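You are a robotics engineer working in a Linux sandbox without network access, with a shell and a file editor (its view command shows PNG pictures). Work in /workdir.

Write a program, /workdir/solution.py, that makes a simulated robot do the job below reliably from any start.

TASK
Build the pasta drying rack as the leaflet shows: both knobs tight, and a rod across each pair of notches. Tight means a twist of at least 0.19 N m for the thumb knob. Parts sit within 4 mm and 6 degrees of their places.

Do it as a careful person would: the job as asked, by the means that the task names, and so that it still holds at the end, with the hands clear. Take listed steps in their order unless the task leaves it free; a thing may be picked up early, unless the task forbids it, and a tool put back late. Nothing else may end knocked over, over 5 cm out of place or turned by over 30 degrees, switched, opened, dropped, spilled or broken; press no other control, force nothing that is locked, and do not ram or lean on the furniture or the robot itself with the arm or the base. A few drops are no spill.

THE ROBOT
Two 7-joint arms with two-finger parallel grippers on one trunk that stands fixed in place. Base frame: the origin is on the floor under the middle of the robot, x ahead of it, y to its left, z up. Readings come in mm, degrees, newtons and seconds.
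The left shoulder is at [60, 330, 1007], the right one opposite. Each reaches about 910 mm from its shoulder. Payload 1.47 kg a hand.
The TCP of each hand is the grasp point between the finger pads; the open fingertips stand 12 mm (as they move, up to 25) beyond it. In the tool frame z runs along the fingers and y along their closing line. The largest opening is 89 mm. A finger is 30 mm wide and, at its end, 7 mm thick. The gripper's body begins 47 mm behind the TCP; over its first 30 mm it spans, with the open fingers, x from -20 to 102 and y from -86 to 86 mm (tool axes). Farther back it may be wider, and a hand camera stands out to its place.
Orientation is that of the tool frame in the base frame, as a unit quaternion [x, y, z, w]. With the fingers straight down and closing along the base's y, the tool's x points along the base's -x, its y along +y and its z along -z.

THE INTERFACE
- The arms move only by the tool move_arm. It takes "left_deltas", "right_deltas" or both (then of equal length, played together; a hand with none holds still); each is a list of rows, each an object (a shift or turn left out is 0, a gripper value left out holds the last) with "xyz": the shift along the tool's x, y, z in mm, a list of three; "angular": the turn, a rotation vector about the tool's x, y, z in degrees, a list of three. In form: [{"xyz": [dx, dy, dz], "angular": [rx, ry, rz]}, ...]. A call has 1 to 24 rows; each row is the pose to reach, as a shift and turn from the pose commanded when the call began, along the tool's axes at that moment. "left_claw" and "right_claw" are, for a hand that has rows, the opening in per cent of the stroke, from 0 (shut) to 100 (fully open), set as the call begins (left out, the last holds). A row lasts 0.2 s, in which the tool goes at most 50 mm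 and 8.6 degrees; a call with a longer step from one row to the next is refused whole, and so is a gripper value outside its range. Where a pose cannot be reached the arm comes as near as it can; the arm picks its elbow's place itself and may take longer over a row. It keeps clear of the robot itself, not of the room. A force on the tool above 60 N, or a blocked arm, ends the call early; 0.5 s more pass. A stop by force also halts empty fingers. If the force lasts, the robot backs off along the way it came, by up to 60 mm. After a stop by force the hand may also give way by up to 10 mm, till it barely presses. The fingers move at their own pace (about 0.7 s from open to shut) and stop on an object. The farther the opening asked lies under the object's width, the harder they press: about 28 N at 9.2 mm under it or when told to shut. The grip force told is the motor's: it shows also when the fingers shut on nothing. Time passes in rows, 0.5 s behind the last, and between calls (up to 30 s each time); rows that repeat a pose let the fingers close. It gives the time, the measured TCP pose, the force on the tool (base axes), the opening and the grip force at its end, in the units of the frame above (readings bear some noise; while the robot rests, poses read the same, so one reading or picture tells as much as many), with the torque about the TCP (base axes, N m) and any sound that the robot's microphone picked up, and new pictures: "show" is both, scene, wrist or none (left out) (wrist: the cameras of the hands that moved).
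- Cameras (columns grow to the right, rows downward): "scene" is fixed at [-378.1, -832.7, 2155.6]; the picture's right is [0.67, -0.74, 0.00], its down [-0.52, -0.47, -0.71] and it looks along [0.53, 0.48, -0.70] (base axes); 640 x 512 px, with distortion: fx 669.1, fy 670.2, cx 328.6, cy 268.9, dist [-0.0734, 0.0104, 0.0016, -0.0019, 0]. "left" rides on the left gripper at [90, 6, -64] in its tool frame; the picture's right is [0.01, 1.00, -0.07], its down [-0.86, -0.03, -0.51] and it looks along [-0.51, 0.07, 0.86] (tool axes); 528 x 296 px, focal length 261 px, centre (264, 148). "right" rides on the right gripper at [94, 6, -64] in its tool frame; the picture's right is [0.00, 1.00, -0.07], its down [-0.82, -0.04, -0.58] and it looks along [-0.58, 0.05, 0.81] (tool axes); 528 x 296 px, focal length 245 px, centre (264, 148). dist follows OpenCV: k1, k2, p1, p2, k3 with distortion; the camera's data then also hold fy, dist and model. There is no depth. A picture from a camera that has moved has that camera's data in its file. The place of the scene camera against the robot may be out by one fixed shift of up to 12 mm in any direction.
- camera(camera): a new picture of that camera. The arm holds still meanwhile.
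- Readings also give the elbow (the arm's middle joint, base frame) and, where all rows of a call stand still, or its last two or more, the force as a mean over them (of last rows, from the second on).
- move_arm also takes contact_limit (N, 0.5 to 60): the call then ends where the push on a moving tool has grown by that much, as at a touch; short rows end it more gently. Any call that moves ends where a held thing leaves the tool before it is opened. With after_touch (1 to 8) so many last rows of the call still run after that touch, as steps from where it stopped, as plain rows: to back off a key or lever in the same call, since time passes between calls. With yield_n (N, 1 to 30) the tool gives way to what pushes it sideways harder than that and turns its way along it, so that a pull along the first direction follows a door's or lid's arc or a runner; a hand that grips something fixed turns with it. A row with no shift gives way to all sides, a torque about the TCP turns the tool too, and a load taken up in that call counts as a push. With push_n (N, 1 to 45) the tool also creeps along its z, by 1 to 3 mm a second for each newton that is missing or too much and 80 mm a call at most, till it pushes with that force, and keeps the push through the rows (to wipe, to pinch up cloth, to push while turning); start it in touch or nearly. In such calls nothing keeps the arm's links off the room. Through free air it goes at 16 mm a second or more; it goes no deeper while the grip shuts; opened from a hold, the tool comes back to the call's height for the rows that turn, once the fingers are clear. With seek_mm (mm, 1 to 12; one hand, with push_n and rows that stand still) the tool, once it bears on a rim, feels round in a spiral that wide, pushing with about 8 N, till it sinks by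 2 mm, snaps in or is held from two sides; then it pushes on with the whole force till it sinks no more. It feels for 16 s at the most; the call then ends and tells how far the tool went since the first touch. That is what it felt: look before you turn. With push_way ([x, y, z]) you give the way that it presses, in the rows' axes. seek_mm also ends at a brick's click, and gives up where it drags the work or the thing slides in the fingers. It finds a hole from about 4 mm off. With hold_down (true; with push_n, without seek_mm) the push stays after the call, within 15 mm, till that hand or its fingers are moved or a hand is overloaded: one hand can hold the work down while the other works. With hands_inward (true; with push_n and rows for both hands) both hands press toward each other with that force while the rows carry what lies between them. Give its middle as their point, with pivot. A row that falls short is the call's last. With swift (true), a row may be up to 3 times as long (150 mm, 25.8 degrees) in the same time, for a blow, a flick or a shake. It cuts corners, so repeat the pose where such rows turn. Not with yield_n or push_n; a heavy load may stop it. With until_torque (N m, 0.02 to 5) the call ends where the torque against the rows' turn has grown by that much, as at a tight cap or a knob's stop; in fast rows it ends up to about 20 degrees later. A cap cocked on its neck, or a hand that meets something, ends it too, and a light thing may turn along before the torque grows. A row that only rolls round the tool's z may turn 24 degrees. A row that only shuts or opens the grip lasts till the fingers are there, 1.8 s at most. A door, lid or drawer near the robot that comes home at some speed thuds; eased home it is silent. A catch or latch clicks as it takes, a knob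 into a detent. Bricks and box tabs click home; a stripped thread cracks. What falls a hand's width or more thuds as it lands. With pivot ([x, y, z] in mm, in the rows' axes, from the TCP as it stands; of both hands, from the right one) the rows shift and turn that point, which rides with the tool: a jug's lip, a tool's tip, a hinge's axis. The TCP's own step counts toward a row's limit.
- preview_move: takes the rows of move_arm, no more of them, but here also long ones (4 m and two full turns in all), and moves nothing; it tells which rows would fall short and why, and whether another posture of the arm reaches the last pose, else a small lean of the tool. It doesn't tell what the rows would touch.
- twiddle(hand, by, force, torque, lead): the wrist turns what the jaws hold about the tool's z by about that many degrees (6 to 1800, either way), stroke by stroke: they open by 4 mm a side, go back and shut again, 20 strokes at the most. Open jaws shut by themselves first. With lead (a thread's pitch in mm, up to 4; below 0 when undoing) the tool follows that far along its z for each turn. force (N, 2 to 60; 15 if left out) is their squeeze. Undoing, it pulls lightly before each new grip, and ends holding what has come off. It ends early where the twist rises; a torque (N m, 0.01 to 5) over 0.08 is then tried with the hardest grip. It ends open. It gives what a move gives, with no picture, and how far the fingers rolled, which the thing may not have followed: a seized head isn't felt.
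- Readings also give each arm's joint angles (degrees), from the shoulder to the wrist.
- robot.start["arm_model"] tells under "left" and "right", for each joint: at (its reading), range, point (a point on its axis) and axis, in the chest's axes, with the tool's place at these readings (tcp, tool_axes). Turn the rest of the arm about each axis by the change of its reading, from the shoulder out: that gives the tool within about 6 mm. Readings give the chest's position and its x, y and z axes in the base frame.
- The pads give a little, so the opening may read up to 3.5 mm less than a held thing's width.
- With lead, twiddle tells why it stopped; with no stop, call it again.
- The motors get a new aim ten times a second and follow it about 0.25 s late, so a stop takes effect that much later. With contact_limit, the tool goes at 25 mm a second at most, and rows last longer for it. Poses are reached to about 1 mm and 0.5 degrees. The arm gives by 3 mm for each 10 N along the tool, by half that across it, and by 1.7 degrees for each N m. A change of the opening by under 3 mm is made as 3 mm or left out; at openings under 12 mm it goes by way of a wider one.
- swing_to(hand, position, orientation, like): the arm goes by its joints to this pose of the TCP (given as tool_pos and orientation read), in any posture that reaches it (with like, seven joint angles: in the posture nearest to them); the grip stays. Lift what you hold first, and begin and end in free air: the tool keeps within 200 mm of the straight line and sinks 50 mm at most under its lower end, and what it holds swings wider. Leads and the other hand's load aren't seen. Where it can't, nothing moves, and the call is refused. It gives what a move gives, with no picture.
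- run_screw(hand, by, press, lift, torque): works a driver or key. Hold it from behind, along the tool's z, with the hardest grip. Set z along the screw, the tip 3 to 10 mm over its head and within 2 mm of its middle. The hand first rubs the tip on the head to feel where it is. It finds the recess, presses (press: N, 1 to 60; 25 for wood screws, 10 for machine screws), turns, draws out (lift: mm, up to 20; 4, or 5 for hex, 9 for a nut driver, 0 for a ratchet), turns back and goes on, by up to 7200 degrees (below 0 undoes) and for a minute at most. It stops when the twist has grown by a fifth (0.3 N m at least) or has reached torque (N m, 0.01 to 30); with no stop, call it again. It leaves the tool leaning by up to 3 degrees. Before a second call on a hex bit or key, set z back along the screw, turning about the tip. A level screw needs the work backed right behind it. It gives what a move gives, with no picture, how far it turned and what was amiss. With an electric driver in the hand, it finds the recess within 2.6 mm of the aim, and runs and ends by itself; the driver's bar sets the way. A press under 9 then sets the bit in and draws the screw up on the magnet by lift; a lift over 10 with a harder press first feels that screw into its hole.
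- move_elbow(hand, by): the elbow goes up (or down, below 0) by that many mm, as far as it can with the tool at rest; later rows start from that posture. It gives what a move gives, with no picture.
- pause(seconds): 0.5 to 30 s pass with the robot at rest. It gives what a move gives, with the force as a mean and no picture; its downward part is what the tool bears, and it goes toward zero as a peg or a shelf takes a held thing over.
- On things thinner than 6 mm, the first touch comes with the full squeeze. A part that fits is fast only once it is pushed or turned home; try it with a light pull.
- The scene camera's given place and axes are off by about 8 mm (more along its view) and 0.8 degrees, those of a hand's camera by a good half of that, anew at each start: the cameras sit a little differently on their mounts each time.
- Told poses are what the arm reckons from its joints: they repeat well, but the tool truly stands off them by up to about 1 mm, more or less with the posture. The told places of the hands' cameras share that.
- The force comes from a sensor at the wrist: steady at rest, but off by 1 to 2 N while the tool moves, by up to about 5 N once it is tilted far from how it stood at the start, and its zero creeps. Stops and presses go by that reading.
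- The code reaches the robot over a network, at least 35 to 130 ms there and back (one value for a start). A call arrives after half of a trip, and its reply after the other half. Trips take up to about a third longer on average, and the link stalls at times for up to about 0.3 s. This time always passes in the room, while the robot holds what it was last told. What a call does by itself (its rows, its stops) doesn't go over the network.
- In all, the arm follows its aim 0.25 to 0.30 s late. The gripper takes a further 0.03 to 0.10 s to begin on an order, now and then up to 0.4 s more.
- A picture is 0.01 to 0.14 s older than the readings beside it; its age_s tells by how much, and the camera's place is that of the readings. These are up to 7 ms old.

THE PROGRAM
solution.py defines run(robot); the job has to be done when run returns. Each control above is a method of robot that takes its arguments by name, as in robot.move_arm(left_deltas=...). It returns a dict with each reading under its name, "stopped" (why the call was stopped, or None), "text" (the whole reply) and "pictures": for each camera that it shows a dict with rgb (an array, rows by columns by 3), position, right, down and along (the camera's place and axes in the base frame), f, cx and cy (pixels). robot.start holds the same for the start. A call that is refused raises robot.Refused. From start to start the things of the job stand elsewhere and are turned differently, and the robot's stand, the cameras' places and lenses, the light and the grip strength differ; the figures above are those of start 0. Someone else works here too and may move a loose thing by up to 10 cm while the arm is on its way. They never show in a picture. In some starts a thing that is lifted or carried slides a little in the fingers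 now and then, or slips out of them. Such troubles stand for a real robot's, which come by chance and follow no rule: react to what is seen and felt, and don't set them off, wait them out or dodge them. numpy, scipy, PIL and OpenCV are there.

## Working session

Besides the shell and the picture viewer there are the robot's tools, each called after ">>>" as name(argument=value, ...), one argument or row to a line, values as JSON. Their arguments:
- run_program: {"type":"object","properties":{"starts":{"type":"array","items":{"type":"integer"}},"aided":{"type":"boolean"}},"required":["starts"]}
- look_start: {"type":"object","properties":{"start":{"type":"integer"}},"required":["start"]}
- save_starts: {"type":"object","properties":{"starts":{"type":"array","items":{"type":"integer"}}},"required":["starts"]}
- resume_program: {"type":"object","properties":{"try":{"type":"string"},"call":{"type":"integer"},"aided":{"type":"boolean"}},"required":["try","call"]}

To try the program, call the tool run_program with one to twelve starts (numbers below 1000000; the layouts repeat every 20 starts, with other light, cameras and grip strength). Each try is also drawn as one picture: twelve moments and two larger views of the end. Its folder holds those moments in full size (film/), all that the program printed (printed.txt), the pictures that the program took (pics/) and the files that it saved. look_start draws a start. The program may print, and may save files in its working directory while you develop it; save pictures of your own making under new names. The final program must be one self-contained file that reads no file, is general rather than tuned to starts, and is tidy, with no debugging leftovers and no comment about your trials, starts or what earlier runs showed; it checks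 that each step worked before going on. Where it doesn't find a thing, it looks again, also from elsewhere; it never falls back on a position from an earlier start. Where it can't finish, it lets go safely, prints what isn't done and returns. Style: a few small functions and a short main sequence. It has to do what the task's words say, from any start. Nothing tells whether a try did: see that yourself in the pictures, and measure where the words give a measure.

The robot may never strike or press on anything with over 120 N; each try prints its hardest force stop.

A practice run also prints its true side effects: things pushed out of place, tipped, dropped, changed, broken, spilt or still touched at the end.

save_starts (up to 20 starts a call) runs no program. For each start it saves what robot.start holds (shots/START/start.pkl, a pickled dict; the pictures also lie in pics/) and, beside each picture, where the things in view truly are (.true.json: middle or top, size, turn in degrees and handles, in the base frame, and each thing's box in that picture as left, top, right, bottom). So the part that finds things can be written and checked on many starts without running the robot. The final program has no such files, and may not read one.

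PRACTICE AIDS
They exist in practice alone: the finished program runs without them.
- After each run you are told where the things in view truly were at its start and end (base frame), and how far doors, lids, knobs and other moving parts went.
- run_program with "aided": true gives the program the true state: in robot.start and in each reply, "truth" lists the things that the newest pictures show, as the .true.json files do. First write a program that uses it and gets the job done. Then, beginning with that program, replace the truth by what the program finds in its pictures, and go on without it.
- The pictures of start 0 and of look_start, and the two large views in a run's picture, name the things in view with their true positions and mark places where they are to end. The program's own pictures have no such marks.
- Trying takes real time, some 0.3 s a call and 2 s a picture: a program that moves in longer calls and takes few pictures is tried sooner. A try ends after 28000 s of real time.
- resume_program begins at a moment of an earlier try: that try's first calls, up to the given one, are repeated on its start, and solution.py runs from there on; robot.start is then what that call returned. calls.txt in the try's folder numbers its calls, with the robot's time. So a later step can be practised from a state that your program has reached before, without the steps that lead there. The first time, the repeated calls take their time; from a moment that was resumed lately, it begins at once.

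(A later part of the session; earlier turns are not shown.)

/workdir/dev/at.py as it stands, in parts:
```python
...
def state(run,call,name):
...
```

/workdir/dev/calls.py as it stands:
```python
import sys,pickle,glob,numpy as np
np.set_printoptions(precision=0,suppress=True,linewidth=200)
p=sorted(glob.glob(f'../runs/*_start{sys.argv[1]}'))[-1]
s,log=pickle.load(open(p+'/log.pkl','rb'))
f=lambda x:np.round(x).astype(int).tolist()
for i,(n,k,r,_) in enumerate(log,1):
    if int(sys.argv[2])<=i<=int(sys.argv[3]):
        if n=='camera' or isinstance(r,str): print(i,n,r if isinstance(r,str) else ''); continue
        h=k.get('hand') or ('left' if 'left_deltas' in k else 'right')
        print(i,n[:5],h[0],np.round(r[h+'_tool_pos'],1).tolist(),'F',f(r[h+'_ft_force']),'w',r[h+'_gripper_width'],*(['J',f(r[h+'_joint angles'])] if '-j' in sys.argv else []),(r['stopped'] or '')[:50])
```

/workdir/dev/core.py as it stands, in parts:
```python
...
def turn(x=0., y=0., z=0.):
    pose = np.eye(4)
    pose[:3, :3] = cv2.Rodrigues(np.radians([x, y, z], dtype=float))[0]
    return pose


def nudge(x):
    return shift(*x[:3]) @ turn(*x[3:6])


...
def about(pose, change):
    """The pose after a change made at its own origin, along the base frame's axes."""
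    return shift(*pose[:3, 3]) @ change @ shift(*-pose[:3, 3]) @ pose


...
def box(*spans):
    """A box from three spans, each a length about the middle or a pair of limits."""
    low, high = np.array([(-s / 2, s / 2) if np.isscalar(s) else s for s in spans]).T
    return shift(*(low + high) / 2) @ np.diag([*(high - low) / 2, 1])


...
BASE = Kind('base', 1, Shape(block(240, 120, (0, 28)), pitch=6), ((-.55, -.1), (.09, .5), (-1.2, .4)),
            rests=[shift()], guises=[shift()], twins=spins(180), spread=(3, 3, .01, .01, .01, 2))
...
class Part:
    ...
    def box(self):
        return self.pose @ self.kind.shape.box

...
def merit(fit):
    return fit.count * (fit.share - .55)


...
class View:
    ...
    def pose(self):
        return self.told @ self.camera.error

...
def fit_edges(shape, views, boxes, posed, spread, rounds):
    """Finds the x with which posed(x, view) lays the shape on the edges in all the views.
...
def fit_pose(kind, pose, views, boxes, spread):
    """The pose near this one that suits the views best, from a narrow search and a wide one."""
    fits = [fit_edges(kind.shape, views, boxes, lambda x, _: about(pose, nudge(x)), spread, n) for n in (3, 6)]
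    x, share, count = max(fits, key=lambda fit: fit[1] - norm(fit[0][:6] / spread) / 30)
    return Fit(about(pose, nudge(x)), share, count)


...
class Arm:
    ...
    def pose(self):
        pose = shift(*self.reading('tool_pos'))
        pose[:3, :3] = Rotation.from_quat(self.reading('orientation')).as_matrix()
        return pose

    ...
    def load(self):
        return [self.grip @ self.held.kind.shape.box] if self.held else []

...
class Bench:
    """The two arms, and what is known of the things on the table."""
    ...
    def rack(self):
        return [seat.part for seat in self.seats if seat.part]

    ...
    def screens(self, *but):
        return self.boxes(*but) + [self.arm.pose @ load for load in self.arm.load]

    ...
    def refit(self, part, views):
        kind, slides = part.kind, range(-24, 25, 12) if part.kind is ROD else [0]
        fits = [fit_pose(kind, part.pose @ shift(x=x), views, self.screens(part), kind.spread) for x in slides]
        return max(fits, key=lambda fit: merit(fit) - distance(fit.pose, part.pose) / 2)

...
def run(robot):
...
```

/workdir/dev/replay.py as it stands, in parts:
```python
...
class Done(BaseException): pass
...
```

```bash
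cd /workdir/dev && cat ../runs/025_start220/printed.txt | cut -c1-160 | uniq -c | head -40; ls ../runs | tail -8; cat replay.py | head -70; cat track.py; cat bars.py
```

```text
      1 TIP 2
      1 Setback: the posts were not upright.
      1 Setback: there is no rod that can be taken.
      1 Setback: a rod slipped out.
      1 Setback: a rod is no longer where it was.
      1 Setback: the rack is no longer where it was.
      1 Setback: a rod is no longer where it was.
      1 Setback: a rod does not go in.
      1 Setback: there is no rod that can be taken.
     13 Setback: the place of a rod is out of reach.
      1 Not done: the hands are not clear.
      1 Not done: rod, rod.
024_start215
024_start217
024_start218
024_start219
025_start209
025_start220
025_start221
025_start224
"""replay.py RUN [from [to]] [-c (use core.py)] [-v]: replays a log through the program and prints what it believed."""
import sys,pickle,types,glob,numpy as np
np.set_printoptions(precision=1,suppress=True,linewidth=200)
NAMES={'base':'base','post':'rack post','crossbar':'crossbar','knob':'thumb knob','rod':'drying rod'}
class Done(BaseException): pass
def load(run,core=False):
    path=sorted(glob.glob(f'../runs/{run}' if '_' in run else f'../runs/*_start{run}'))[-1]
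    src=open('core.py' if core else path+'/solution.py').read(); src=src.split('# ---- dev harness')[0]+''.join(open(path+'/solution.py').read().split('# ---- drop injection')[1:]).replace('len(arm.robot.log)','0')
    M=types.ModuleType('sol'); sys.modules['sol']=M; exec(compile(src,'core.py' if core else path+'/solution.py','exec'),M.__dict__)
    start,log=pickle.load(open(path+'/log.pkl','rb'))
    class Robot:
        class Refused(Exception): pass
        i=0; truth=None; stop=None
        def __getattr__(s,name):
            def call(**kw):
                if s.i>=len(log) or s.i==s.stop: raise Done('end')
                n,k,rep,_=log[s.i]
                if n!=name: raise Done(f'diverged at {s.i}: {name} for {n}')
                s.i+=1
                if isinstance(rep,str):
                    if not any(isinstance(l[2],str) for l in log[s.i-6:s.i-1]): say('REFUSED',rep[:20])
                    raise s.Refused(rep)
                if rep.get('truth'): s.truth=rep['truth']
                if rep.get('stopped') and 'contact_limit' not in kw: say('STOP',name,rep['stopped'])
                if name=='twiddle': say('twiddle',[l for l in rep['text'].split('\n') if 'roll' in l or 'stopped' in l])
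                for l in rep.get('text','').split('\n'):
                    if 'sound' in l or 'out of reach' in l or 'heard' in l: say('TEXT',l[:150])
                return rep
            return call
    R=Robot(); R.start=start; R.log=log; R.path=path
    global robot; robot=R
    return M,R
lo,hi=0,1e9
def say(*a):
    if lo<=robot.i<=hi: print(robot.i,*a)
def true_of(kind,pose):
    c=(pose@kind.shape.box)[:3,3]
    ts=[t for t in robot.truth or [] if NAMES[kind.name] in t['name']]
    return min(ts,key=lambda t:np.linalg.norm(c-t['centre'])) if ts else None
def err(kind,pose):
    t=true_of(kind,pose); c=(pose@kind.shape.box)[:3,3]
    return f"e{c-t['centre']} y{t['yaw']:.0f} t{t['tilt']}" if t else f"@{c}"
def hook(M,verbose):
    M.print=lambda *a:say('>>',*a)
    def wrap(o,name,f):
        if hasattr(o,name):
            g=getattr(o,name); setattr(o,name,lambda *a,**k:f(g,*a,**k))
    st={'rev':0,'out':[]}
    def flush():
        if st['out']: say(' | '.join(st['out']))
        st['out']=[]
    def refit(g,b,part,views,*a,**k):
        f=g(b,part,views,*a,**k); kind=part.kind; d=M.distance(f.pose,part.pose)
        if f.count and (verbose>1 or verbose and kind.name in('rod','crossbar') and not st.get('hover') or not st.get('hover') and (f.share<.66 or d>3)):
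            st['out'].append(f"{kind.name[:4]} {len(views)}v {f.share:.2f}/{f.count} d{d:.1f} {err(kind,f.pose)}")
        if not st['rev']: flush()
        return f
    wrap(M.Bench,'refit',refit)
    def rip(g,b,*a):
        st['hover']=1; r=g(b,*a); st['hover']=0
        if not r: say('rack not in place')
        return r
    wrap(M.Bench,'rack_in_place',rip)
    def admit(g,b,kind,fit):
        n=len(b.parts); g(b,kind,fit); r=len(b.parts)>n
        if (verbose or st.get('built')) and (r or verbose>1): say('admit',kind.name,bool(r),f'{fit.share:.2f}/{fit.count}',err(kind,fit.pose))
        return r
    wrap(M.Bench,'admit',admit)
    def build(g,b,*a): st['built']=1; M.bench=b; return g(b,*a)
    wrap(M,'mount',build)
"""track.py RUN NAME: when the true pose of a thing changed"""
import sys,pickle,glob,numpy as np
p=sorted(glob.glob(f'../runs/*_start{sys.argv[1]}'))[-1]
s,log=pickle.load(open(p+'/log.pkl','rb')); last=None
for i,(n,k,r,_) in enumerate(log,1):
    if isinstance(r,dict) and r.get('truth'):
        now=[(t['centre'],t['yaw'],t['tilt']) for t in r['truth'] if sys.argv[2] in t['name']]
        if now and now!=last: print(i,now); last=now
"""yaw of the bars (rel. base) through the run"""
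import sys,pickle,glob,numpy as np
for p in sorted(glob.glob(f'../runs/{sys.argv[1]}*')):
    s,log=pickle.load(open(p+'/log.pkl','rb')); last=None; o=[]; by=None; on=0
    for i,(n,k,r,_) in enumerate(log,1):
        if isinstance(r,str): continue
        if 'until_torque' in k and r['stopped']: o.append('T'); on=1
        for h in ('left','right'):
            if k.get(h+'_claw')==0 and on:
                w=r[h+'_gripper_width']; o.append('r' if w<15 else 'SQ' if w<24.5 else '')
        T=r.get('truth') or []
        by=([t['yaw'] for t in T if 'base' in t['name']] or [by])[0]
        now=[int((t['yaw']-by+45)%90-45) for t in T if 'crossbar' in t['name'] and t['centre'][2]>850]
        if len(now)==2 and now!=last and on and n=='camera': o.append('%d,%d'%tuple(now)); last=now
    print(p[17:],*filter(None,o))
```

```bash
cd /workdir/dev && sed -n 1,200p p1_vision.py
```

```text
"""Builds the pasta drying rack: posts, crossbars, thumb knobs, then rods.

The parts are found with the hand cameras, by colour first and then by fitting their edges.
Lengths are in mm and angles in degrees. A pose is a 4x4 matrix in the base frame; that of a
part includes the size of the kit. A box is the matrix that maps the cube of +-1 onto it.
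"""
from collections import namedtuple
from dataclasses import dataclass
from itertools import product

import cv2
import numpy as np
from numpy.linalg import inv, norm
from scipy.sparse.csgraph import dijkstra
from scipy.spatial import ConvexHull
from scipy.spatial.transform import Rotation


class Setback(Exception):
    """A step did not work out; the job goes on from what is known now."""


# ---------------------------------------------------------------- geometry

CUBE = np.array(list(product((-1., 1.), repeat=3)))


def shift(x=0., y=0., z=0.):
    pose = np.eye(4)
    pose[:3, 3] = x, y, z
    return pose


def turn(x=0., y=0., z=0.):
    pose = np.eye(4)
    pose[:3, :3] = cv2.Rodrigues(np.radians([x, y, z], dtype=float))[0]
    return pose


def nudge(x):
    return shift(*x[:3]) @ turn(*x[3:6])


def grow(factor):
    return np.diag([factor, factor, factor, 1.])


def about(pose, change):
    """The pose after a change made at its own origin, along the base frame's axes."""
    return shift(*pose[:3, 3]) @ change @ shift(*-pose[:3, 3]) @ pose


def rigid(pose):
    return pose @ grow(1 / norm(pose[:3, 0]))


def rotvec(pose):
    return Rotation.from_matrix(rigid(pose)[:3, :3]).as_rotvec(degrees=True)


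def apply(pose, points):
    return np.asarray(points) @ pose[:3, :3].T + pose[:3, 3]


def unit(vectors):
    return vectors / (norm(vectors, axis=-1, keepdims=True) + 1e-12)


def distance(a, b):
    return norm(a[:3, 3] - b[:3, 3])


def box(*spans):
    """A box from three spans, each a length about the middle or a pair of limits."""
    low, high = np.array([(-s / 2, s / 2) if np.isscalar(s) else s for s in spans]).T
    return shift(*(low + high) / 2) @ np.diag([*(high - low) / 2, 1])


def block(*spans):
    return apply(box(*spans), CUBE)


def drum(diameter, *heights):
    return np.array([apply(turn(z=angle), [diameter / 2, 0, z])
                     for angle in range(0, 360, 15) for z in heights])


def box_faces(boxes):
    planes = np.c_[np.r_[np.eye(3), -np.eye(3)], -np.ones(6)] @ inv(np.reshape(boxes, (-1, 4, 4)))
    return planes / norm(planes[..., :3], axis=-1, keepdims=True)


def hidden(eye, points, solids):
    """Which points lie behind or in any of the convex solids, each given by its face planes."""
    near = (solids @ np.r_[eye, 1])[..., None] + .05
    far = solids @ np.c_[points, np.ones(len(points))].T + .05
    crossing = near / (near - far + 1e-12)
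    enter = np.where(near > 0, np.where(far < 0, crossing, 2), 0).max(1)
    leave = np.where((near < 0) & (far > 0), crossing, 1).min(1)
    return (enter < leave).any(0)


# ---------------------------------------------------------------- the kit

class Shape:
    """A union of convex solids, with sample points along its edges, from the height `sunk` up."""

    def __init__(self, *solids, pitch=3, sunk=-np.inf):
        hulls = [ConvexHull(corners) for corners in solids]
        faces = [np.unique(hull.equations.round(5), axis=0) for hull in hulls]
        self.faces = np.array([np.resize(f, (max(map(len, faces)), 4)) for f in faces])
        self.corners = np.concatenate(solids)
        self.box = box(*zip(self.corners.min(0), self.corners.max(0)))
        edges = np.array([row for hull in hulls for row in self.sample_edges(hull, pitch)])
        depth = (self.faces[..., :3] @ edges[:, 0].T + self.faces[..., 3:]).max(1)
        self.edges = edges[((depth < .01).sum(0) < 2) & (edges[:, 0, 2] > sunk)].transpose(1, 0, 2)

    @staticmethod
    def sample_edges(hull, pitch):
        for i, neighbours in enumerate(hull.neighbors):
            for j in neighbours[neighbours > i]:
                normals = hull.equations[[i, j], :3]
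                if normals[0] @ normals[1] < .9999:
                    a, b = hull.points[np.intersect1d(*hull.simplices[[i, j]])]
                    count = int(norm(b - a) / pitch) + 1
                    for k in range(count):
                        yield a + (b - a) * (k + .5) / count, (b - a) / norm(b - a), *normals

    def outline(self, eye):
        """Points on the rims and creases that show from there, with the ways along and outward."""
        points, along, first, second = self.edges
        faces_first, faces_second = (((eye - points) * n).sum(1) > 0 for n in (first, second))
        shown = (faces_first != faces_second) | (faces_first & ((first * second).sum(1) < .75))
        shown[shown] = ~hidden(eye, points[shown], self.faces)
        return np.array([points, along, unit(first + second)])[:, shown]


@dataclass(eq=False)
class Kind:
    name: str
    count: int
    shape: Shape
    colour: tuple  # limits of warmth, greenness and brightness, as log ratios to the table's
    rests: list  # poses over the table in which to look for it, the usual one first
    guises: list  # turns that its patch of colour does not tell apart
    twins: list  # turns that leave it the same
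    spread: tuple = (3, 3, 1, 1, 1, 3)  # how far it is likely to be shifted and turned from its known pose
    handles: tuple = ()  # where to take it: the fingers close along y
    width: float = 0  # between the fingers
    play: float = 0  # how much wider they open to let go
    pads: tuple = ()  # where the handle may lie on a finger (off its middle, from its tip), the surest first
    lift: float = 0  # how far it goes straight up from a place, and down to one
    push: float = 0  # the force, in N, with which it is set in
    sinks: float = 0  # how far under the rim of its seat it then comes, at least


def spins(step, end=360):
    return [turn(z=angle) for angle in range(0, end, step)]


def rolls(step):
    return [turn(x=angle) for angle in range(0, 360, step)]


def crossbar():
    half = [np.r_[block(22, (a, b), (-1, 9)), block(22, (a + 2 * (a > 7), b - 2 * (b < 116)), (9, 11))]
            for a, b in ((6.2, 29.4), (42.6, 61.4), (74.6, 93.4), (106.6, 116))]
    half.append(block((6.2, 11), 12.4, (-1, 11)))
    return Shape(block(22, 232, (-11, -1)), *half, *(apply(turn(z=180), solid) for solid in half))


def thumb_knob():
    head = np.r_[drum(27.6, -6.5, 4.2), drum(27, 5.2), drum(25.4, 6)]
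    return Shape(head, drum(17.5, -14, -6.5), drum(6.5, -14.1, -14), pitch=2)


WOOD = (.16, .8), (-.1, .2), (-.4, 1)

BASE = Kind('base', 1, Shape(block(240, 120, (0, 28)), pitch=6), ((-.55, -.1), (.09, .5), (-1.2, .4)),
            rests=[shift()], guises=[shift()], twins=spins(180), spread=(3, 3, .01, .01, .01, 2))
POST = Kind('post', 2, Shape(block(20, 20, (-158, 12)), block(11, 11, (12, 33)), drum(6, 33, 45), sunk=-138), WOOD,
            rests=[shift(z=166), shift(z=14) @ turn(y=90), shift(z=38) @ turn(y=90)],
            guises=[*spins(30, 90), *shift(z=20) @ spins(30, 90), turn(x=180)], twins=spins(90),
            handles=(shift(),), width=20, play=13, pads=((0, 15), (0, 6), (10, 5), (-10, 5)),
            lift=48, push=8, sinks=12)
BAR = Kind('crossbar', 2, crossbar(), ((.25, 1.2), (-.4, -.03), (-1.6, -.1)),
           rests=[shift(z=17), shift(z=39)], twins=spins(180),
           guises=[shift(y=slide) @ turn(y=roll) for slide in (0, -11, 11) for roll in range(0, 360, 90)],
           handles=(turn(z=90), *(shift(y=52) @ turn(z=90) @ roll for roll in rolls(90))),
           width=22, play=11, pads=((0, 8), (0, 3), (0, -2)), lift=52, push=6, sinks=26)
KNOB = Kind('knob', 2, thumb_knob(), ((-.36, .05), (-.12, .05), (-3, -.45)),
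            rests=[shift(z=20), shift(z=42)],
            guises=rolls(180) + [spin @ turn(x=tilt) for spin in spins(30) for tilt in (90, 58)],
            twins=spins(10), handles=(shift(), shift(z=-3)), width=28, play=10,
            pads=((0, 8), (0, 3), (7, 6), (-7, 6), (10, 4), (-10, 4)), lift=28, push=5, sinks=2.2)
ROD = Kind('rod', 6, Shape(apply(turn(y=90), drum(12, -119.3, 119.3))), WOOD,
           rests=[shift(z=24), shift(z=10), shift(z=34), shift(z=203)], guises=[shift()],
           twins=[spin @ roll for spin in spins(180) for roll in rolls(15)],
           handles=(shift(), shift(x=35), shift(x=-35)), width=12, play=6, pads=((0, 9), (0, 4)),
           lift=34, push=3.5, sinks=7)
```

```bash
cd /workdir/dev && cat > rodlog.py <<'E'
"""rodlog.py RUN [from to]: true offsets of bars/rods in the base's frame at each picture where they changed"""
import sys,pickle,glob,numpy as np
p=sorted(glob.glob(f'../runs/{sys.argv[1]}' if '_' in sys.argv[1] else f'../runs/*_start{sys.argv[1]}'))[-1]
lo,hi=(int(sys.argv[2]),int(sys.argv[3])) if len(sys.argv)>3 else (0,1e9)
s,log=pickle.load(open(p+'/log.pkl','rb')); last=None; B=None
for i,(n,k,r,_) in enumerate(log,1):
    if isinstance(r,dict) and r.get('truth'):
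        T=r['truth']; B=([t for t in T if 'base' in t['name']] or [B])[0]
        if not B: continue
        a=np.radians(B['yaw']); R=np.array([[np.cos(a),np.sin(a),0],[-np.sin(a),np.cos(a),0],[0,0,1]])
        f=lambda t:tuple(np.round(R@(np.array(t['centre'])-B['centre'])).astype(int).tolist())
        bars=[f(t)[:2] for t in T if 'crossbar' in t['name'] and t['centre'][2]>850]
        rods=sorted([f(t)[1::-1]+f(t)[2:] for t in T if 'rod' in t['name'] and t['centre'][2]>850])
        now=(bars,rods)
        if len(bars)==2 and rods and now!=last and lo<=i<=hi: print(i,'bars',bars,'rods(y,x,z)',*rods); last=now
E
python3 rodlog.py 220 0 680 | tr -d ' ' | awk 'NR%2==0' | cut -c1-200 | tail -24
```

```text
527bars[(-92,0),(91,0)]rods(y,x,z)(-36,0,185)(101,0,184)
529bars[(-93,12),(92,13)]rods(y,x,z)(-23,-3,187)(114,1,177)
549bars[(-93,12),(92,13)]rods(y,x,z)(-23,-3,187)(16,84,326)(114,1,177)
551bars[(-93,12),(92,13)]rods(y,x,z)(-37,-10,345)(-23,-3,187)(114,1,177)
553bars[(-93,12),(92,13)]rods(y,x,z)(-55,0,222)(-23,-3,187)(114,1,177)
555bars[(-93,13),(91,14)]rods(y,x,z)(-55,-1,190)(-22,-3,187)(115,1,177)
574bars[(-92,12),(92,13)]rods(y,x,z)(-56,0,190)(-23,-2,187)(55,289,284)(114,2,177)
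577bars[(-92,12),(92,13)]rods(y,x,z)(-228,413,402)(-56,0,190)(-23,-2,187)(114,2,177)
579bars[(-92,12),(92,13)]rods(y,x,z)(-184,372,383)(-56,0,190)(-23,-2,187)(114,2,177)
581bars[(-92,12),(92,13)]rods(y,x,z)(-56,0,190)(-23,-2,187)(82,0,214)(114,2,177)
583bars[(-92,12),(92,13)]rods(y,x,z)(-56,0,190)(-23,-2,187)(81,0,213)(114,2,177)
585bars[(-92,12),(91,13)]rods(y,x,z)(-55,0,190)(-23,-2,187)(82,0,179)(114,2,177)
605bars[(-92,12),(91,13)]rods(y,x,z)(-104,299,284)(-55,0,190)(-23,-2,187)(82,0,179)(114,2,177)
609bars[(-92,13),(92,14)]rods(y,x,z)(-87,0,193)(-55,0,190)(-22,-2,187)(82,0,179)(115,2,177)
628bars[(-92,12),(91,12)]rods(y,x,z)(-88,0,192)(-56,0,190)(-23,-2,187)(81,0,180)(114,2,177)
631bars[(-92,12),(91,12)]rods(y,x,z)(-100,372,300)(-88,0,192)(-56,0,190)(-23,-2,187)(81,0,180)(114,2,177)
633bars[(-92,12),(91,12)]rods(y,x,z)(-377,402,360)(-88,0,192)(-56,0,190)(-23,-2,187)(81,0,180)(114,2,177)
635bars[(-92,12),(91,12)]rods(y,x,z)(-88,0,192)(-56,0,190)(-28,226,318)(-23,-2,187)(81,0,180)(114,2,177)
638bars[(-92,12),(91,12)]rods(y,x,z)(-88,0,192)(-56,0,190)(-23,-2,187)(49,-1,215)(81,0,180)(114,2,177)
640bars[(-92,12),(91,13)]rods(y,x,z)(-88,0,192)(-56,0,190)(-23,-2,187)(49,-1,214)(81,0,180)(114,2,177)
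642bars[(-92,14),(91,13)]rods(y,x,z)(-87,0,192)(-55,-1,190)(-22,-2,187)(57,-2,197)(82,0,179)(115,2,177)
644bars[(-92,12),(91,12)]rods(y,x,z)(-88,0,192)(-56,0,190)(-23,-2,187)(49,-1,201)(81,0,180)(114,2,177)
646bars[(-92,12),(92,13)]rods(y,x,z)(-88,0,192)(-56,0,190)(-23,-2,187)(50,0,182)(82,0,179)(114,2,177)
659bars[(-93,-1),(91,0)]rods(y,x,z)(-102,-1,185)(-69,-1,185)(-37,-2,185)(36,-1,185)(68,-1,184)(101,1,184)
```

```bash
cd /workdir/dev && python3 replay.py 025_start220 646 700 -v 2>&1 | cut -c1-200 | tail -40; python3 rodlog.py 220 655 760 | tr -d ' ' | cut -c1-200 | head
```

```text
651 cros 2v 0.71/641 d0.6 e[-0.   0.7 -1.4] y178 t4 | cros 2v 0.70/677 d0.8 e[ 0.2  0.2 -0.9] y-3 t4 | rod 2v 0.77/303 d1.7 e[-0.2 -0.1 -0.7] y-1 t90 | rod 2v 0.89/238 d0.4 e[-0.7  0.3  0.9] y-1 t90 |
651 seat 12 rod True [0.2 0.4 0.4] [ 0.2 -0.1 -0. ]
654 rod 1v 0.96/115 d0.6 e[ 0.3  0.7 -0.5] y-1 t90
657 rod 2v 0.84/191 d0.3 e[ 0.4  0.5 -0.2] y-1 t90
673 base 2v 0.55/236 d7.9 e[-8.1  0.5 -0.2] y-91 t0 | cros 2v 0.65/582 d1.8 e[ 3.8 -0.2 -0.8] y178 t0 | cros 2v 0.62/626 d1.7 e[ 3.3 -1.   0.6] y-3 t0 | knob 2v 0.83/218 d7.4 e[-0.8  0.6 -1.3] y-109 t
673 seat 8 rod False [ 2.5 -4.1  2.3] [-3.3  1.3  0.2]
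673 seat 9 rod False [1.5 4.1 8.9] [-0.2 -0.5  0.1]
673 seat 11 rod False [6.8 5.7 7.9] [ 0.  -0.6 -0. ]
673 >> Setback: the posts were not upright.
677 rod 2v 0.74/321 d2.4 e[-0.1 -0.9 -0.3] y-1 t90
677 pick rod right [764.9 -70.9 933.7] e[-0.1 -0.9 -0.3] y-1 t90
680 rod 1v 0.87/126 d0.2 e[-0.2 -1.  -0.4] y-1 t90
683 rod 2v 0.84/212 d0.5 e[ 0.1 -0.5 -0.3] y-1 t90
689 set_in rod right lean21 slip [-0.1  0.  -0.1] 0.1 e[ 0.2 -0.9 -1. ] y-1 t90 pecks [2.8]
700 end
655bars[(-92,12),(92,13)]rods(y,x,z)(-88,0,192)(-56,0,190)(-23,-2,187)(50,0,182)(82,0,179)(114,2,177)
658bars[(-92,13),(91,13)]rods(y,x,z)(-87,0,192)(-55,-1,190)(-23,-2,187)(50,-1,182)(82,0,179)(115,2,177)
659bars[(-93,-1),(91,0)]rods(y,x,z)(-102,-1,185)(-69,-1,185)(-37,-2,185)(36,-1,185)(68,-1,184)(101,1,184)
660bars[(-93,-1),(91,-1)]rods(y,x,z)(-102,0,184)(-70,-1,184)(-37,-2,184)(36,-1,184)(68,0,184)(101,1,184)
685bars[(-93,-1),(91,-1)]rods(y,x,z)(-102,0,184)(-70,-1,184)(-37,-2,184)(35,-1,184)(68,0,185)(101,1,218)
686bars[(-93,-1),(91,-1)]rods(y,x,z)(-102,0,184)(-70,-1,184)(-37,-2,184)(35,-1,184)(68,0,185)(103,0,214)
687bars[(-93,-1),(91,-1)]rods(y,x,z)(-102,0,184)(-70,-1,184)(-37,-2,184)(35,-1,184)(68,0,185)(103,-1,214)
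689bars[(-92,2),(91,2)]rods(y,x,z)(-99,0,186)(-66,-1,186)(-34,-2,185)(39,-1,184)(71,0,183)(104,-1,183)
690bars[(-92,-1),(91,-1)]rods(y,x,z)(-102,0,184)(-69,-1,184)(-37,-2,184)(36,-1,184)(68,0,184)(101,-1,184)
691bars[(-92,-1),(91,-1)]rods(y,x,z)(-102,0,184)(-70,-1,184)(-37,-2,184)(35,-1,184)(68,0,184)(101,-1,184)
```

```bash
cd /workdir/dev && cat at.py; sed -n 200,417p p1_vision.py
```

```text
"""state(run, call, method): replays to the first call of a Bench method at or after that call; returns M, bench, args (cached as plain data)"""
import replay,sys,pickle,os,numpy as np,core
def state(run,call,name):
    f=f'hand/at_{run}_{call}_{name}.st'
    if not os.path.exists(f):
        M,R=replay.load(run); M.print=lambda *a:0; replay.lo=1e9; o=M.Bench if hasattr(M.Bench,name) else M; g=getattr(o,name)
        def h(b,*a,**k):
            if R.i>=call:
                pass
                for kind in M.KINDS: kind.tag=kind.name
                class P(pickle.Pickler):
                    def persistent_id(s,x): return x.name if isinstance(x,M.Kind) else "robot" if x is R else None
                P(open(f,'wb')).dump((b,a,R.truth)); raise replay.Done()
            return g(b,*a,**k)
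        setattr(o,name,h)
        try: M.run(R)
        except replay.Done: pass
    sys.modules['sol']=core
    class U(pickle.Unpickler):
        def persistent_load(s,n): return ([k for k in core.KINDS if k.name==n]+[None])[0]
    return U(open(f,'rb')).load()
           lift=34, push=3.5, sinks=7)
KINDS = BASE, POST, BAR, ROD, KNOB


class Part:
    def __init__(self, kind, pose):
        self.kind, self.pose = kind, pose

    @property
    def box(self):
        return self.pose @ self.kind.shape.box

    @property
    def width(self):
        return self.kind.width * norm(self.pose[:3, 0])

    def aligned(self, pose):
        """Of the equal ways to tell its pose, the one that is turned most like this one."""
        return max(self.pose @ self.kind.twins, key=lambda twin: (twin * pose)[:3, :3].sum())


# ---------------------------------------------------------------- vision

REACHES = 16, 12, 10, 8, 6, 4, 3, 2, 2  # how many pixels away edges are looked for, round by round
BEVEL = .3  # how far, as a rule, edges seem to lie in- or outside their places
Fit = namedtuple('Fit', 'pose share count')
Match = namedtuple('Match', 'view points outward edge normal weight')


def merit(fit):
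    return fit.count * (fit.share - .55)


def camera_pose(picture):
    pose = shift(*picture['position'])
    axes = np.c_[picture['right'], picture['down'], picture['along']]
    pose[:3, :3] = Rotation.from_matrix(axes).as_matrix()
    return pose


class Camera:
    """What is learnt of a hand camera: the error of its told pose, and the table's colour in it."""
    error = np.eye(4)
    grey = None


class View:
    """A picture from a hand camera, with the boxes of what the hand put in its way."""

    def __init__(self, picture, camera, screens):
        self.image = cv2.GaussianBlur(np.float32(picture['rgb']), (0, 0), .7)
        self.size = np.array(self.image.shape[1::-1])
        self.lens = np.array([[picture['f'], 0, picture['cx'] - .5],
                              [0, picture['f'], picture['cy'] - .5], [0, 0, 1]])
        self.told, self.camera, self.screens = camera_pose(picture), camera, list(screens)

    @property
    def pose(self):
        return self.told @ self.camera.error

    def pixels(self, points):
        """Where points, given in the camera's frame, show."""
        return points @ self.lens[:2].T / np.maximum(points[:, 2:], 1)

    def unscreened(self, boxes=()):
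        mask = np.ones(self.image.shape[:2], np.float32)
        for screen in (*self.screens, *boxes):
            corners = apply(inv(self.pose) @ screen, CUBE)
            if corners[:, 2].min() > 1:
                cv2.fillConvexPoly(mask, cv2.convexHull(np.int32(self.pixels(corners))), 0)
        return mask

    def likeness(self, kind):
        """How well each pixel has that kind's colour, from 0 to 1."""
        red, green, blue = np.log((self.image + 8) / (self.camera.grey + 8)).transpose(2, 0, 1)
        traits = np.dstack([red - blue, green - (red + blue) / 2, (red + green + blue) / 3])
        excess = (traits - traits.clip(*np.float32(kind.colour).T)) / np.float32([.08, .04, .15])
        return np.exp(-(excess ** 2).sum(2))

    def rectify(self, image, plane, size):
        """The image as it lies on a plane, whose pose takes map cells to the base frame."""
        warp = self.lens @ (inv(self.pose) @ plane)[:3, [0, 1, 3]]
        return cv2.warpPerspective(image, warp, size, flags=cv2.INTER_LINEAR | cv2.WARP_INVERSE_MAP)

    def match_edges(self, shape, pose, boxes, reach):
        """For each outline point in sight: the nearest edge in the picture, its normal and weight."""
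        to_camera = inv(self.pose) @ pose
        points, along, outward = shape.outline(inv(to_camera)[:3, 3])
        at, ahead = (self.pixels(apply(to_camera, p)) for p in (points, points + along / 2))
        keep = ((at > reach + 3) & (at < self.size - reach - 4)).all(1)
        keep[keep] = ~hidden(self.pose[:3, 3], apply(pose, points[keep]), box_faces(self.screens + boxes))
        if not keep.any():
            return None
        at, along = at[keep], unit(ahead - at)[keep]
        normal = along[:, ::-1] * [1, -1]
        steps = np.arange(-reach - 1, reach + 1.1, .5)
        lines = at[:, None] + normal[:, None] * steps[:, None]
        profile = np.mean([cv2.remap(self.image, np.float32(lines + along[:, None] * k), None,
                                     cv2.INTER_CUBIC) for k in (-1, 0, 1)], 0).clip(1)
        offset, strength = steepest(profile, steps, reach)
        return Match(self, points[keep], outward[keep], at + normal * offset[:, None], normal,
                     np.clip(strength / 10, 0, 1))


def steepest(profiles, steps, reach):
    """Place and height of the steepest colour step in each profile, favouring the middle."""
    level = profiles.mean((1, 2), keepdims=True)
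    light = (profiles / level) ** 2.2 * level / 2.2
    slope = norm(light[:, 2:] - light[:, :-2], axis=2)
    before, here, after, steps = slope[:, :-2], slope[:, 1:-1], slope[:, 2:], steps[2:-2]
    score = np.where((here >= before) & (here > after), here * np.exp(-(steps / reach) ** 2), 0)
    place = steps + (after - before) / np.maximum(2 * here - before - after, 1e-3) / 4
    best = np.arange(len(score)), score.argmax(1)
    return place[best].clip(-reach, reach), score[best]


def fit_edges(shape, views, boxes, posed, spread, rounds):
    """Finds the x with which posed(x, view) lays the shape on the edges in all the views.

    spread is how far each entry of x is expected to be from 0. Also gives the share of the
    outline in sight that then lies on an edge, and the number of points in sight.
    """
    spread = np.r_[spread, BEVEL]
    x = np.zeros(len(spread))

    def misses(x):
        seen = [m.view.pixels(apply(inv(m.view.pose) @ posed(x, m.view), m.points + m.outward * x[-1]))
                for m in matches]
        return np.concatenate([((at - m.edge) * m.normal).sum(1) for at, m in zip(seen, matches)])

    for reach in REACHES[-rounds:]:
        matches = list(filter(None, (v.match_edges(shape, posed(x, v), boxes, reach) for v in views)))
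        if not matches:
            return x, 0., 0
        strength = np.concatenate([m.weight for m in matches])
        miss = misses(x)
        slopes = np.array([(misses(x + e / 1000) - miss) * 1000 for e in np.diag(spread)])
        step = np.zeros(len(x))
        for _ in range(5):
            weighted = slopes * strength / (1 + ((miss + step @ slopes) * 4 / reach) ** 2)
            step = -np.linalg.solve(weighted @ slopes.T + np.eye(len(x)), weighted @ miss + x / spread)
        x = x + step * spread
    return x, np.mean((strength > .3) & (abs(miss + step @ slopes) < 1)), len(miss)


def fit_pose(kind, pose, views, boxes, spread):
    """The pose near this one that suits the views best, from a narrow search and a wide one."""
    fits = [fit_edges(kind.shape, views, boxes, lambda x, _: about(pose, nudge(x)), spread, n) for n in (3, 6)]
    x, share, count = max(fits, key=lambda fit: fit[1] - norm(fit[0][:6] / spread) / 30)
    return Fit(about(pose, nudge(x)), share, count)


def fit_guise(kind, pose, views, boxes):
    """Of the ways in which a part may lie about there, the one that explains most."""
    middle = shift(*kind.shape.box[:3, 3])
    fits = [fit_pose(kind, pose @ middle @ guise @ inv(middle), views, boxes, (6, 6, 3, 4, 4, 12))
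            for guise in kind.guises]
    return max(fits, key=merit)


CELL = 2.5
MAP, MAP_SIZE = shift(200, -650) @ grow(CELL), (300, 550)


def colour_map(layers, heights):
    """The mean, over the views and these heights, of a likeness laid out on the table's map."""
    total = sum(view.rectify(layer, shift(z=z) @ MAP, MAP_SIZE) for view, layer in layers for z in heights)
    return total[..., 0] / (total[..., 1] + .3 * len(heights))


def footprint(length, width, yaw):
    """A filter for a rectangle that stands out from its surroundings."""
    half = int(np.hypot(length, width) / 2 / CELL) + 6
    y, x = np.mgrid[-half:half + 1, -half:half + 1] * CELL
    local = np.dstack([x, y]) @ turn(z=yaw)[:2, :2]
    body = (abs(local) < [length / 2, width / 2]).all(2)
    rim = abs((abs(local) - [length * .56, width * .56]).max(2) - 6) < 4
    return np.float32(body / body.sum() - rim / rim.sum())


def patches(kind, rest, views, boxes):
    """Where on the table the kind's colour and size show, at this rest: scores and poses, the best first."""
    masks = [view.unscreened(boxes) for view in views]
    layers = [(view, np.dstack([view.likeness(kind) * mask, mask])) for view, mask in zip(views, masks)]
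    corners = apply(rest, kind.shape.corners)
    low, high = corners.min(0), corners.max(0)
    length, width, height = high - low
    seen = colour_map(layers, np.linspace(low[2], high[2], int(height / 20) + 3)[1:-1])
    yaws = range(0, 180, 3 if max(length, width) > 50 else 180)
    scores = np.array([cv2.filter2D(seen, -1, footprint(length, width, yaw)) for yaw in yaws])
    best = scores.max(0)
    peaks = np.argwhere((best == cv2.dilate(best, np.ones((13, 13)))) & (best > .1))
    return [(best[row, col], shift(*apply(MAP, [col, row, 0])) @ turn(z=yaws[scores[:, row, col].argmax()])
             @ shift(*-(low + high)[:2] / 2) @ rest)
            for row, col in sorted(peaks, key=lambda peak: -best[tuple(peak)])]


def find_leaflet(views, table):
    """The box of the leaflet on its stand: the slanted plane on which the views' print agrees."""
    prints = []
    for view in views:
        light = np.log(view.image.mean(2) + 8)
        detail = cv2.GaussianBlur(light, (0, 0), 1) - cv2.GaussianBlur(light, (0, 0), 3)
        prints.append(np.tanh(detail * 15) * cv2.erode(view.unscreened(), np.ones((15, 15))))

    def rated(foot):
        flat = np.array([v.rectify(p, foot @ grow(5) @ shift(x=-140), (280, 56)) for v, p in zip(views, prints)])
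        agreement = np.convolve((flat.sum(0) ** 2 - (flat ** 2).sum(0)).sum(0), np.ones(80), 'same')
        return agreement.max(), foot @ shift(x=5 * (agreement.argmax() - 140))

    def best(feet):
        return max(map(rated, feet), key=lambda item: item[0])[1]

    foot = best(rigid(table) @ turn(z=yaw - 90) @ shift(y=ahead) @ turn(x=60)
                for yaw, ahead in product(range(-24, 25, 3), range(450, 1000, 8)))
    for step in (2, 2, 1, 1):
        foot = best(about(foot, shift(x=2 * x) @ turn(y=y, z=z)) for x, y, z in product((-step, 0, step), repeat=3))
    return foot @ box(500, (-20, 330), (-150, 3))
```

```bash
cd /workdir/dev && cat > t1.py <<'E'
import replay,numpy as np,pickle,sys
M,R=replay.load('025_start220'); M.print=lambda *a:0; replay.lo=1e9
g=M.Bench.look_at_rack
def h(b):
    v=g(b)
    if R.i>=660:
        class P(pickle.Pickler):
            def persistent_id(s,x): return x.name if isinstance(x,M.Kind) else "robot" if x is R else None
        P(open('hand/at_220_660_x.st','wb')).dump((b,v,R.truth)); print(R.i); raise replay.Done()
    return v
M.Bench.look_at_rack=h
try: M.run(R)
except replay.Done: pass
E
python3 t1.py; python3 calls.py 220 658 674 | cut -c1-110
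```

```text
665
658 move_ r [714.0, -71.7, 946.9] F [0, -1, 0] w 12.0 
659 move_ r [699.9, -71.2, 949.7] F [0, -1, 1] w 12.0 
660 move_ r [700.1, -71.4, 949.8] F [0, -1, 0] w 17.6 
661 move_ r [699.9, -89.2, 1016.4] F [0, -1, 0] w 17.6 
662 swing r [611.2, -87.2, 1119.3] F [0, -1, 1] w 17.6 
663 camera 
664 swing r [668.6, -67.1, 1126.7] F [0, -1, 0] w 17.6 
665 camera 
666 swing r [665.4, -97.3, 1096.6] F [0, -1, 1] w 17.6 
667 swing r [646.5, -122.1, 1062.5] F [0, -1, 0] w 17.6 
668 camera 
669 swing r [610.5, -57.5, 1062.5] F [0, -1, 0] w 17.6 
670 camera 
671 swing r [640.5, -36.8, 1066.2] F [0, -1, 0] w 17.6 
672 swing r [630.7, -10.6, 1060.7] F [0, -1, 0] w 17.6 
673 camera 
674 swing r [719.2, -98.6, 1047.5] F [0, -1, 0] w 17.6 
```

```bash
cd /workdir/dev && python3 show.py 220 663 665 668 670 >/dev/null; cat > t2.py <<'E'
import at,replay,numpy as np
from core import *
np.set_printoptions(precision=1,suppress=True)
b,views,truth=at.state('220',660,'x')
base=b.rack[0]; T=[t for t in truth if 'base' in t['name']][0]
print(base.box[:3,3]-T['centre'])
old=[p.pose for p in b.rack]
for sway in (0,-4,4):
    for p,o in zip(b.rack[1:],old[1:]): p.pose=base.pose@turn(x=sway)@inv(base.pose)@o
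    f=b.refit(base,views); print(sway,round(f.share,2),f.count,(f.pose@BASE.shape.box)[:3,3]-T['centre'])
    for n in (1,3,6):
        x,s,c=fit_edges(BASE.shape,views,b.screens(base),lambda x,_:about(base.pose,nudge(x)),BASE.spread,n); print('   ',n,x,round(s,2),c)
    print('   riders',[round(merit(fit_pose(p.kind,p.pose,views,b.screens(p),p.kind.spread))) for p in b.rack[1:]])
E
python3 t2.py
```

```text
[-0.1  0.6 -0.2]
0 0.55 236 [-8.1  0.5 -0.2]
    1 [ 0.  -0.3  0.  -0.  -0.  -0.  -0.1] 0.28 233
    3 [ 0.2 -0.2  0.   0.  -0.  -0.2 -0.1] 0.34 232
    6 [-7.9 -0.1  0.   0.   0.  -0.1 -0. ] 0.55 236
   riders [3, -22, -33, -60, -24, -16, 32, 1, -9, -27, -28, -17]
-4 0.83 109 [-0.5  0.5 -0.2]
    1 [-0.5 -0.1 -0.  -0.  -0.  -0.  -0.1] 0.7 132
    3 [-0.5 -0.1 -0.  -0.  -0.  -0.  -0.1] 0.69 131
    6 [-0.4 -0.1 -0.  -0.  -0.   0.  -0.1] 0.83 109
   riders [55, 59, 93, 100, 52, 63, 103, 76, 67, 64, 94, 97]
4 0.72 151 [ 0.6  0.9 -0.2]
    1 [-0.   0.  -0.  -0.  -0.   0.  -0.3] 0.45 152
    3 [ 0.7  0.3 -0.  -0.   0.  -0.1 -0.6] 0.72 151
    6 [-1.2  5.3  0.   0.  -0.   0.   0.3] 0.36 161
   riders [24, 34, -17, -26, -32, -18, -35, 5, 84, 36, 6, 15]
```

View /workdir/dev/a.png

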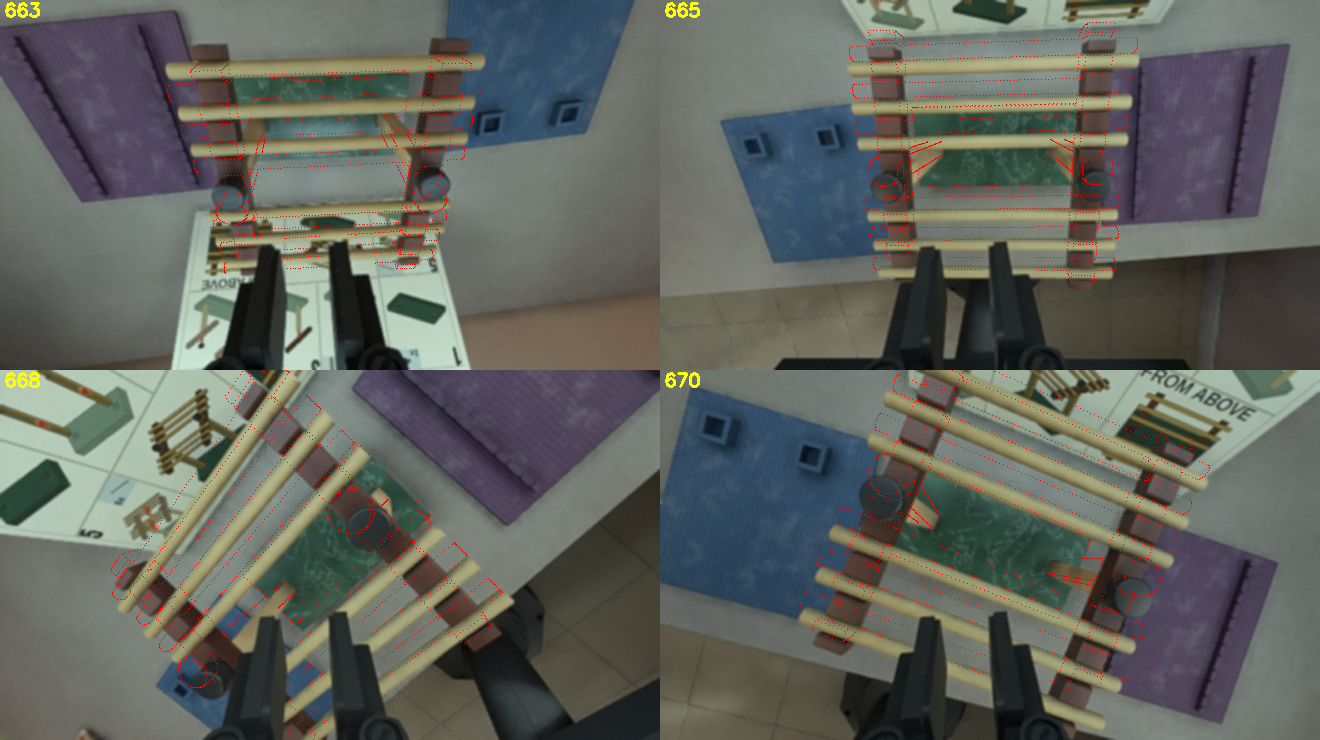

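```bash
cd /workdir/dev && grep -n -E "False|>>|pick|set_in|STOP|TEXT" rp/025_start221.txt | cut -c1-150 | cut -d: -f2- | sed -n 1,60p | tail -32
```

```text
480 pick rod right [ 618.  -263.1  771.1] e[-1.   0.9  0.1] y-15 t90
493 set_in rod right lean0 slip [-0.5 -0.  -0.6] 0.3 e[-0.4  0.1  0.5] y-124 t90 pecks [-0.4]
505 pick rod right [ 656.1 -273.8  771. ] e[-0.9  1.2 -0. ] y-15 t90
520 set_in rod right lean15 slip [ 0.5  0.  -0.8] -0.0 e[-1.1 -0.3  3.4] y55 t90 pecks [3.1]
520 >> TIP 6
528 seat 8 rod False [ 3.8 -0.1 -0.8] [-3.8  0.4  0.1]
536 seat 8 rod False [ 2.8 -0.  -1.5] [-3.8  0.4  0.1]
540 pick rod left [642.3 204.4 949. ] e[ 0.3 -0.6  1. ] y-123 t90
560 TEXT heard: thud
565 seat 8 rod False [ 3.4 -0.9 -0.4] [-3.9  0.2  0.1]
565 seat 9 rod False [-6.2  1.7  3. ] [-4.3  0.2  1.2]
565 seat 11 rod False [ 9.7  1.1 -0.7] [-4.  -0.4  0.3]
565 seat 12 rod False [ 0.8 14.7 -1.5] [ 0.2 -0.6  0.4]
565 seat 12 rod False [-4.5 -0.1 -4. ] [-3.9  0.5 -0.1]
565 >> Setback: the rack is no longer where it was.
577 admit rod False 0.63/213 e[17.6 -3.3 10. ] y57 t90
577 admit rod False 0.55/247 e[36.6 32.6 -4.9] y56 t90
577 admit rod False 0.57/283 e[8.5 7.4 7.8] y-123 t90
577 admit rod False 0.55/192 e[ 6.8  9.2 -3.8] y56 t90
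577 seat 7 rod False [10.4 -7.6  3.5] [-0.2 -1.   1.1]
577 seat 10 rod False [ 0.8 -5.  -4.4] [ 0.2 -0.5  0.4]
577 seat 11 rod False [ 9.8  0.7 -0.7] [ 0.  -1.   0.1]
577 >> Setback: there is no rod that can be taken.
581 pick rod left [556.7  61.9 965.3] e[13.7 -2.1 12.3] y57 t90
584 >> Setback: a rod is no longer where it was.
596 seat 10 rod False [  0.7   8.8 -10.6] [ 0.2 -0.6  0.3]
600 pick rod left [642.  204.1 948.1] e[ 36.   50.1 -12.9] y56 t90
```

```bash
cd /workdir/dev && python3 rodlog.py 221 515 566 | tr -d ' ' | cut -c1-200; python3 calls.py 221 540 562 | cut -c1-130
```

```text
515bars[(-95,0),(96,-1)]rods(y,x,z)(-107,-1,194)(-83,182,243)(-73,-2,194)(-39,-1,194)(72,0,194)(106,2,194)
516bars[(-95,0),(96,-1)]rods(y,x,z)(-107,-1,194)(-73,-2,194)(-39,-1,194)(42,2,377)(72,0,194)(106,2,194)
517bars[(-95,0),(96,-1)]rods(y,x,z)(-107,-1,194)(-73,-2,194)(-39,-1,194)(38,0,228)(72,0,194)(106,2,194)
519bars[(-95,0),(96,-1)]rods(y,x,z)(-107,-1,194)(-73,-2,194)(-39,-1,194)(38,0,225)(72,0,194)(106,2,194)
520bars[(-96,1),(96,-1)]rods(y,x,z)(-107,-1,194)(-73,-2,194)(-39,-1,194)(39,0,194)(72,0,194)(106,2,194)
521bars[(-96,14),(96,12)]rods(y,x,z)(-92,-4,202)(-58,-4,200)(-25,-3,197)(52,0,191)(86,0,189)(119,4,186)
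522bars[(-96,14),(96,12)]rods(y,x,z)(-92,-4,202)(-58,-4,199)(-25,-3,197)(52,0,191)(85,1,189)(119,4,186)
547bars[(-96,14),(96,12)]rods(y,x,z)(-93,-4,202)(-58,-4,199)(-25,-3,197)(51,0,191)(85,1,189)(119,4,186)
548bars[(-96,-14),(96,-15)]rods(y,x,z)(-121,-4,186)(-87,-3,189)(-53,-3,191)(23,-1,197)(57,1,199)(119,4,221)
549bars[(-96,-14),(96,-15)]rods(y,x,z)(-121,-4,186)(-87,-3,189)(-53,-3,191)(23,-1,197)(57,1,199)(118,1,219)
550bars[(-96,-14),(96,-15)]rods(y,x,z)(-121,-4,186)(-87,-3,189)(-53,-3,191)(23,-1,197)(57,1,199)(118,1,220)
551bars[(-96,-14),(96,-15)]rods(y,x,z)(-121,-4,186)(-87,-3,189)(-53,-3,191)(23,-1,197)(57,1,199)(118,1,290)
552bars[(-96,-14),(96,-15)]rods(y,x,z)(-121,-4,186)(-87,-3,189)(-53,-3,191)(-46,13,360)(23,-1,197)(57,1,199)
554bars[(-96,-14),(96,-15)]rods(y,x,z)(-121,-4,186)(-87,-3,189)(-53,-3,191)(23,-1,197)(45,-12,360)(57,1,199)
555bars[(-96,-14),(96,-15)]rods(y,x,z)(-121,-4,186)(-87,-3,189)(-53,-3,191)(23,-1,197)(44,-13,360)(57,1,199)
556bars[(-96,-14),(96,-15)]rods(y,x,z)(-121,-4,186)(-87,-3,189)(-53,-3,191)(23,-1,197)(57,1,199)(118,4,219)
559bars[(-96,-14),(96,-15)]rods(y,x,z)(-121,-4,186)(-87,-3,189)(-53,-3,191)(23,-1,197)(57,1,199)(118,4,179)
560bars[(-96,-14),(96,-15)]rods(y,x,z)(-121,-4,186)(-87,-3,189)(-53,-3,191)(23,-1,197)(57,1,199)
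540 camera 
541 move_ l [644.9, 194.1, 1070.8] F [-1, 1, 1] w 24.4 
542 swing l [645.2, 209.3, 1035.0] F [-1, 0, 1] w 24.4 
543 camera 
544 move_ l [644.6, 208.2, 1027.7] F [0, 1, 1] w 24.4 
545 move_ l [643.0, 205.1, 965.2] F [-1, 0, 1] w 24.4 
546 camera 
547 move_ l [642.8, 205.2, 965.0] F [-1, 1, 1] w 12.4 
548 move_ l [642.4, 205.1, 999.0] F [-1, 0, 1] w 12.4 
549 swing l [638.9, 205.8, 998.0] F [-2, 0, 1] w 12.4 
550 camera 
551 move_ l [639.4, 205.9, 1068.2] F [-1, 0, 1] w 12.4 
552 swing l [559.2, 60.7, 1139.4] F [-1, 0, 1] w 12.4 
553 camera 
554 swing l [587.4, 151.3, 1139.3] F [-1, 0, 1] w 12.4 
555 camera 
556 swing l [642.8, 205.2, 999.1] F [-1, 0, 1] w 12.4 
557 camera 
558 move_ l [642.7, 205.1, 998.9] F [-1, 0, 1] w 12.4 
559 move_ l [642.7, 205.1, 959.1] F [-1, 0, 1] w 12.4 
560 move_ l [642.8, 205.0, 959.3] F [-1, 0, 1] w 18.4 
561 move_ l [645.8, 208.3, 1028.7] F [-1, 0, 1] w 18.4 
562 swing l [559.3, 61.2, 1139.9] F [-1, 0, 1] w 18.4 
```

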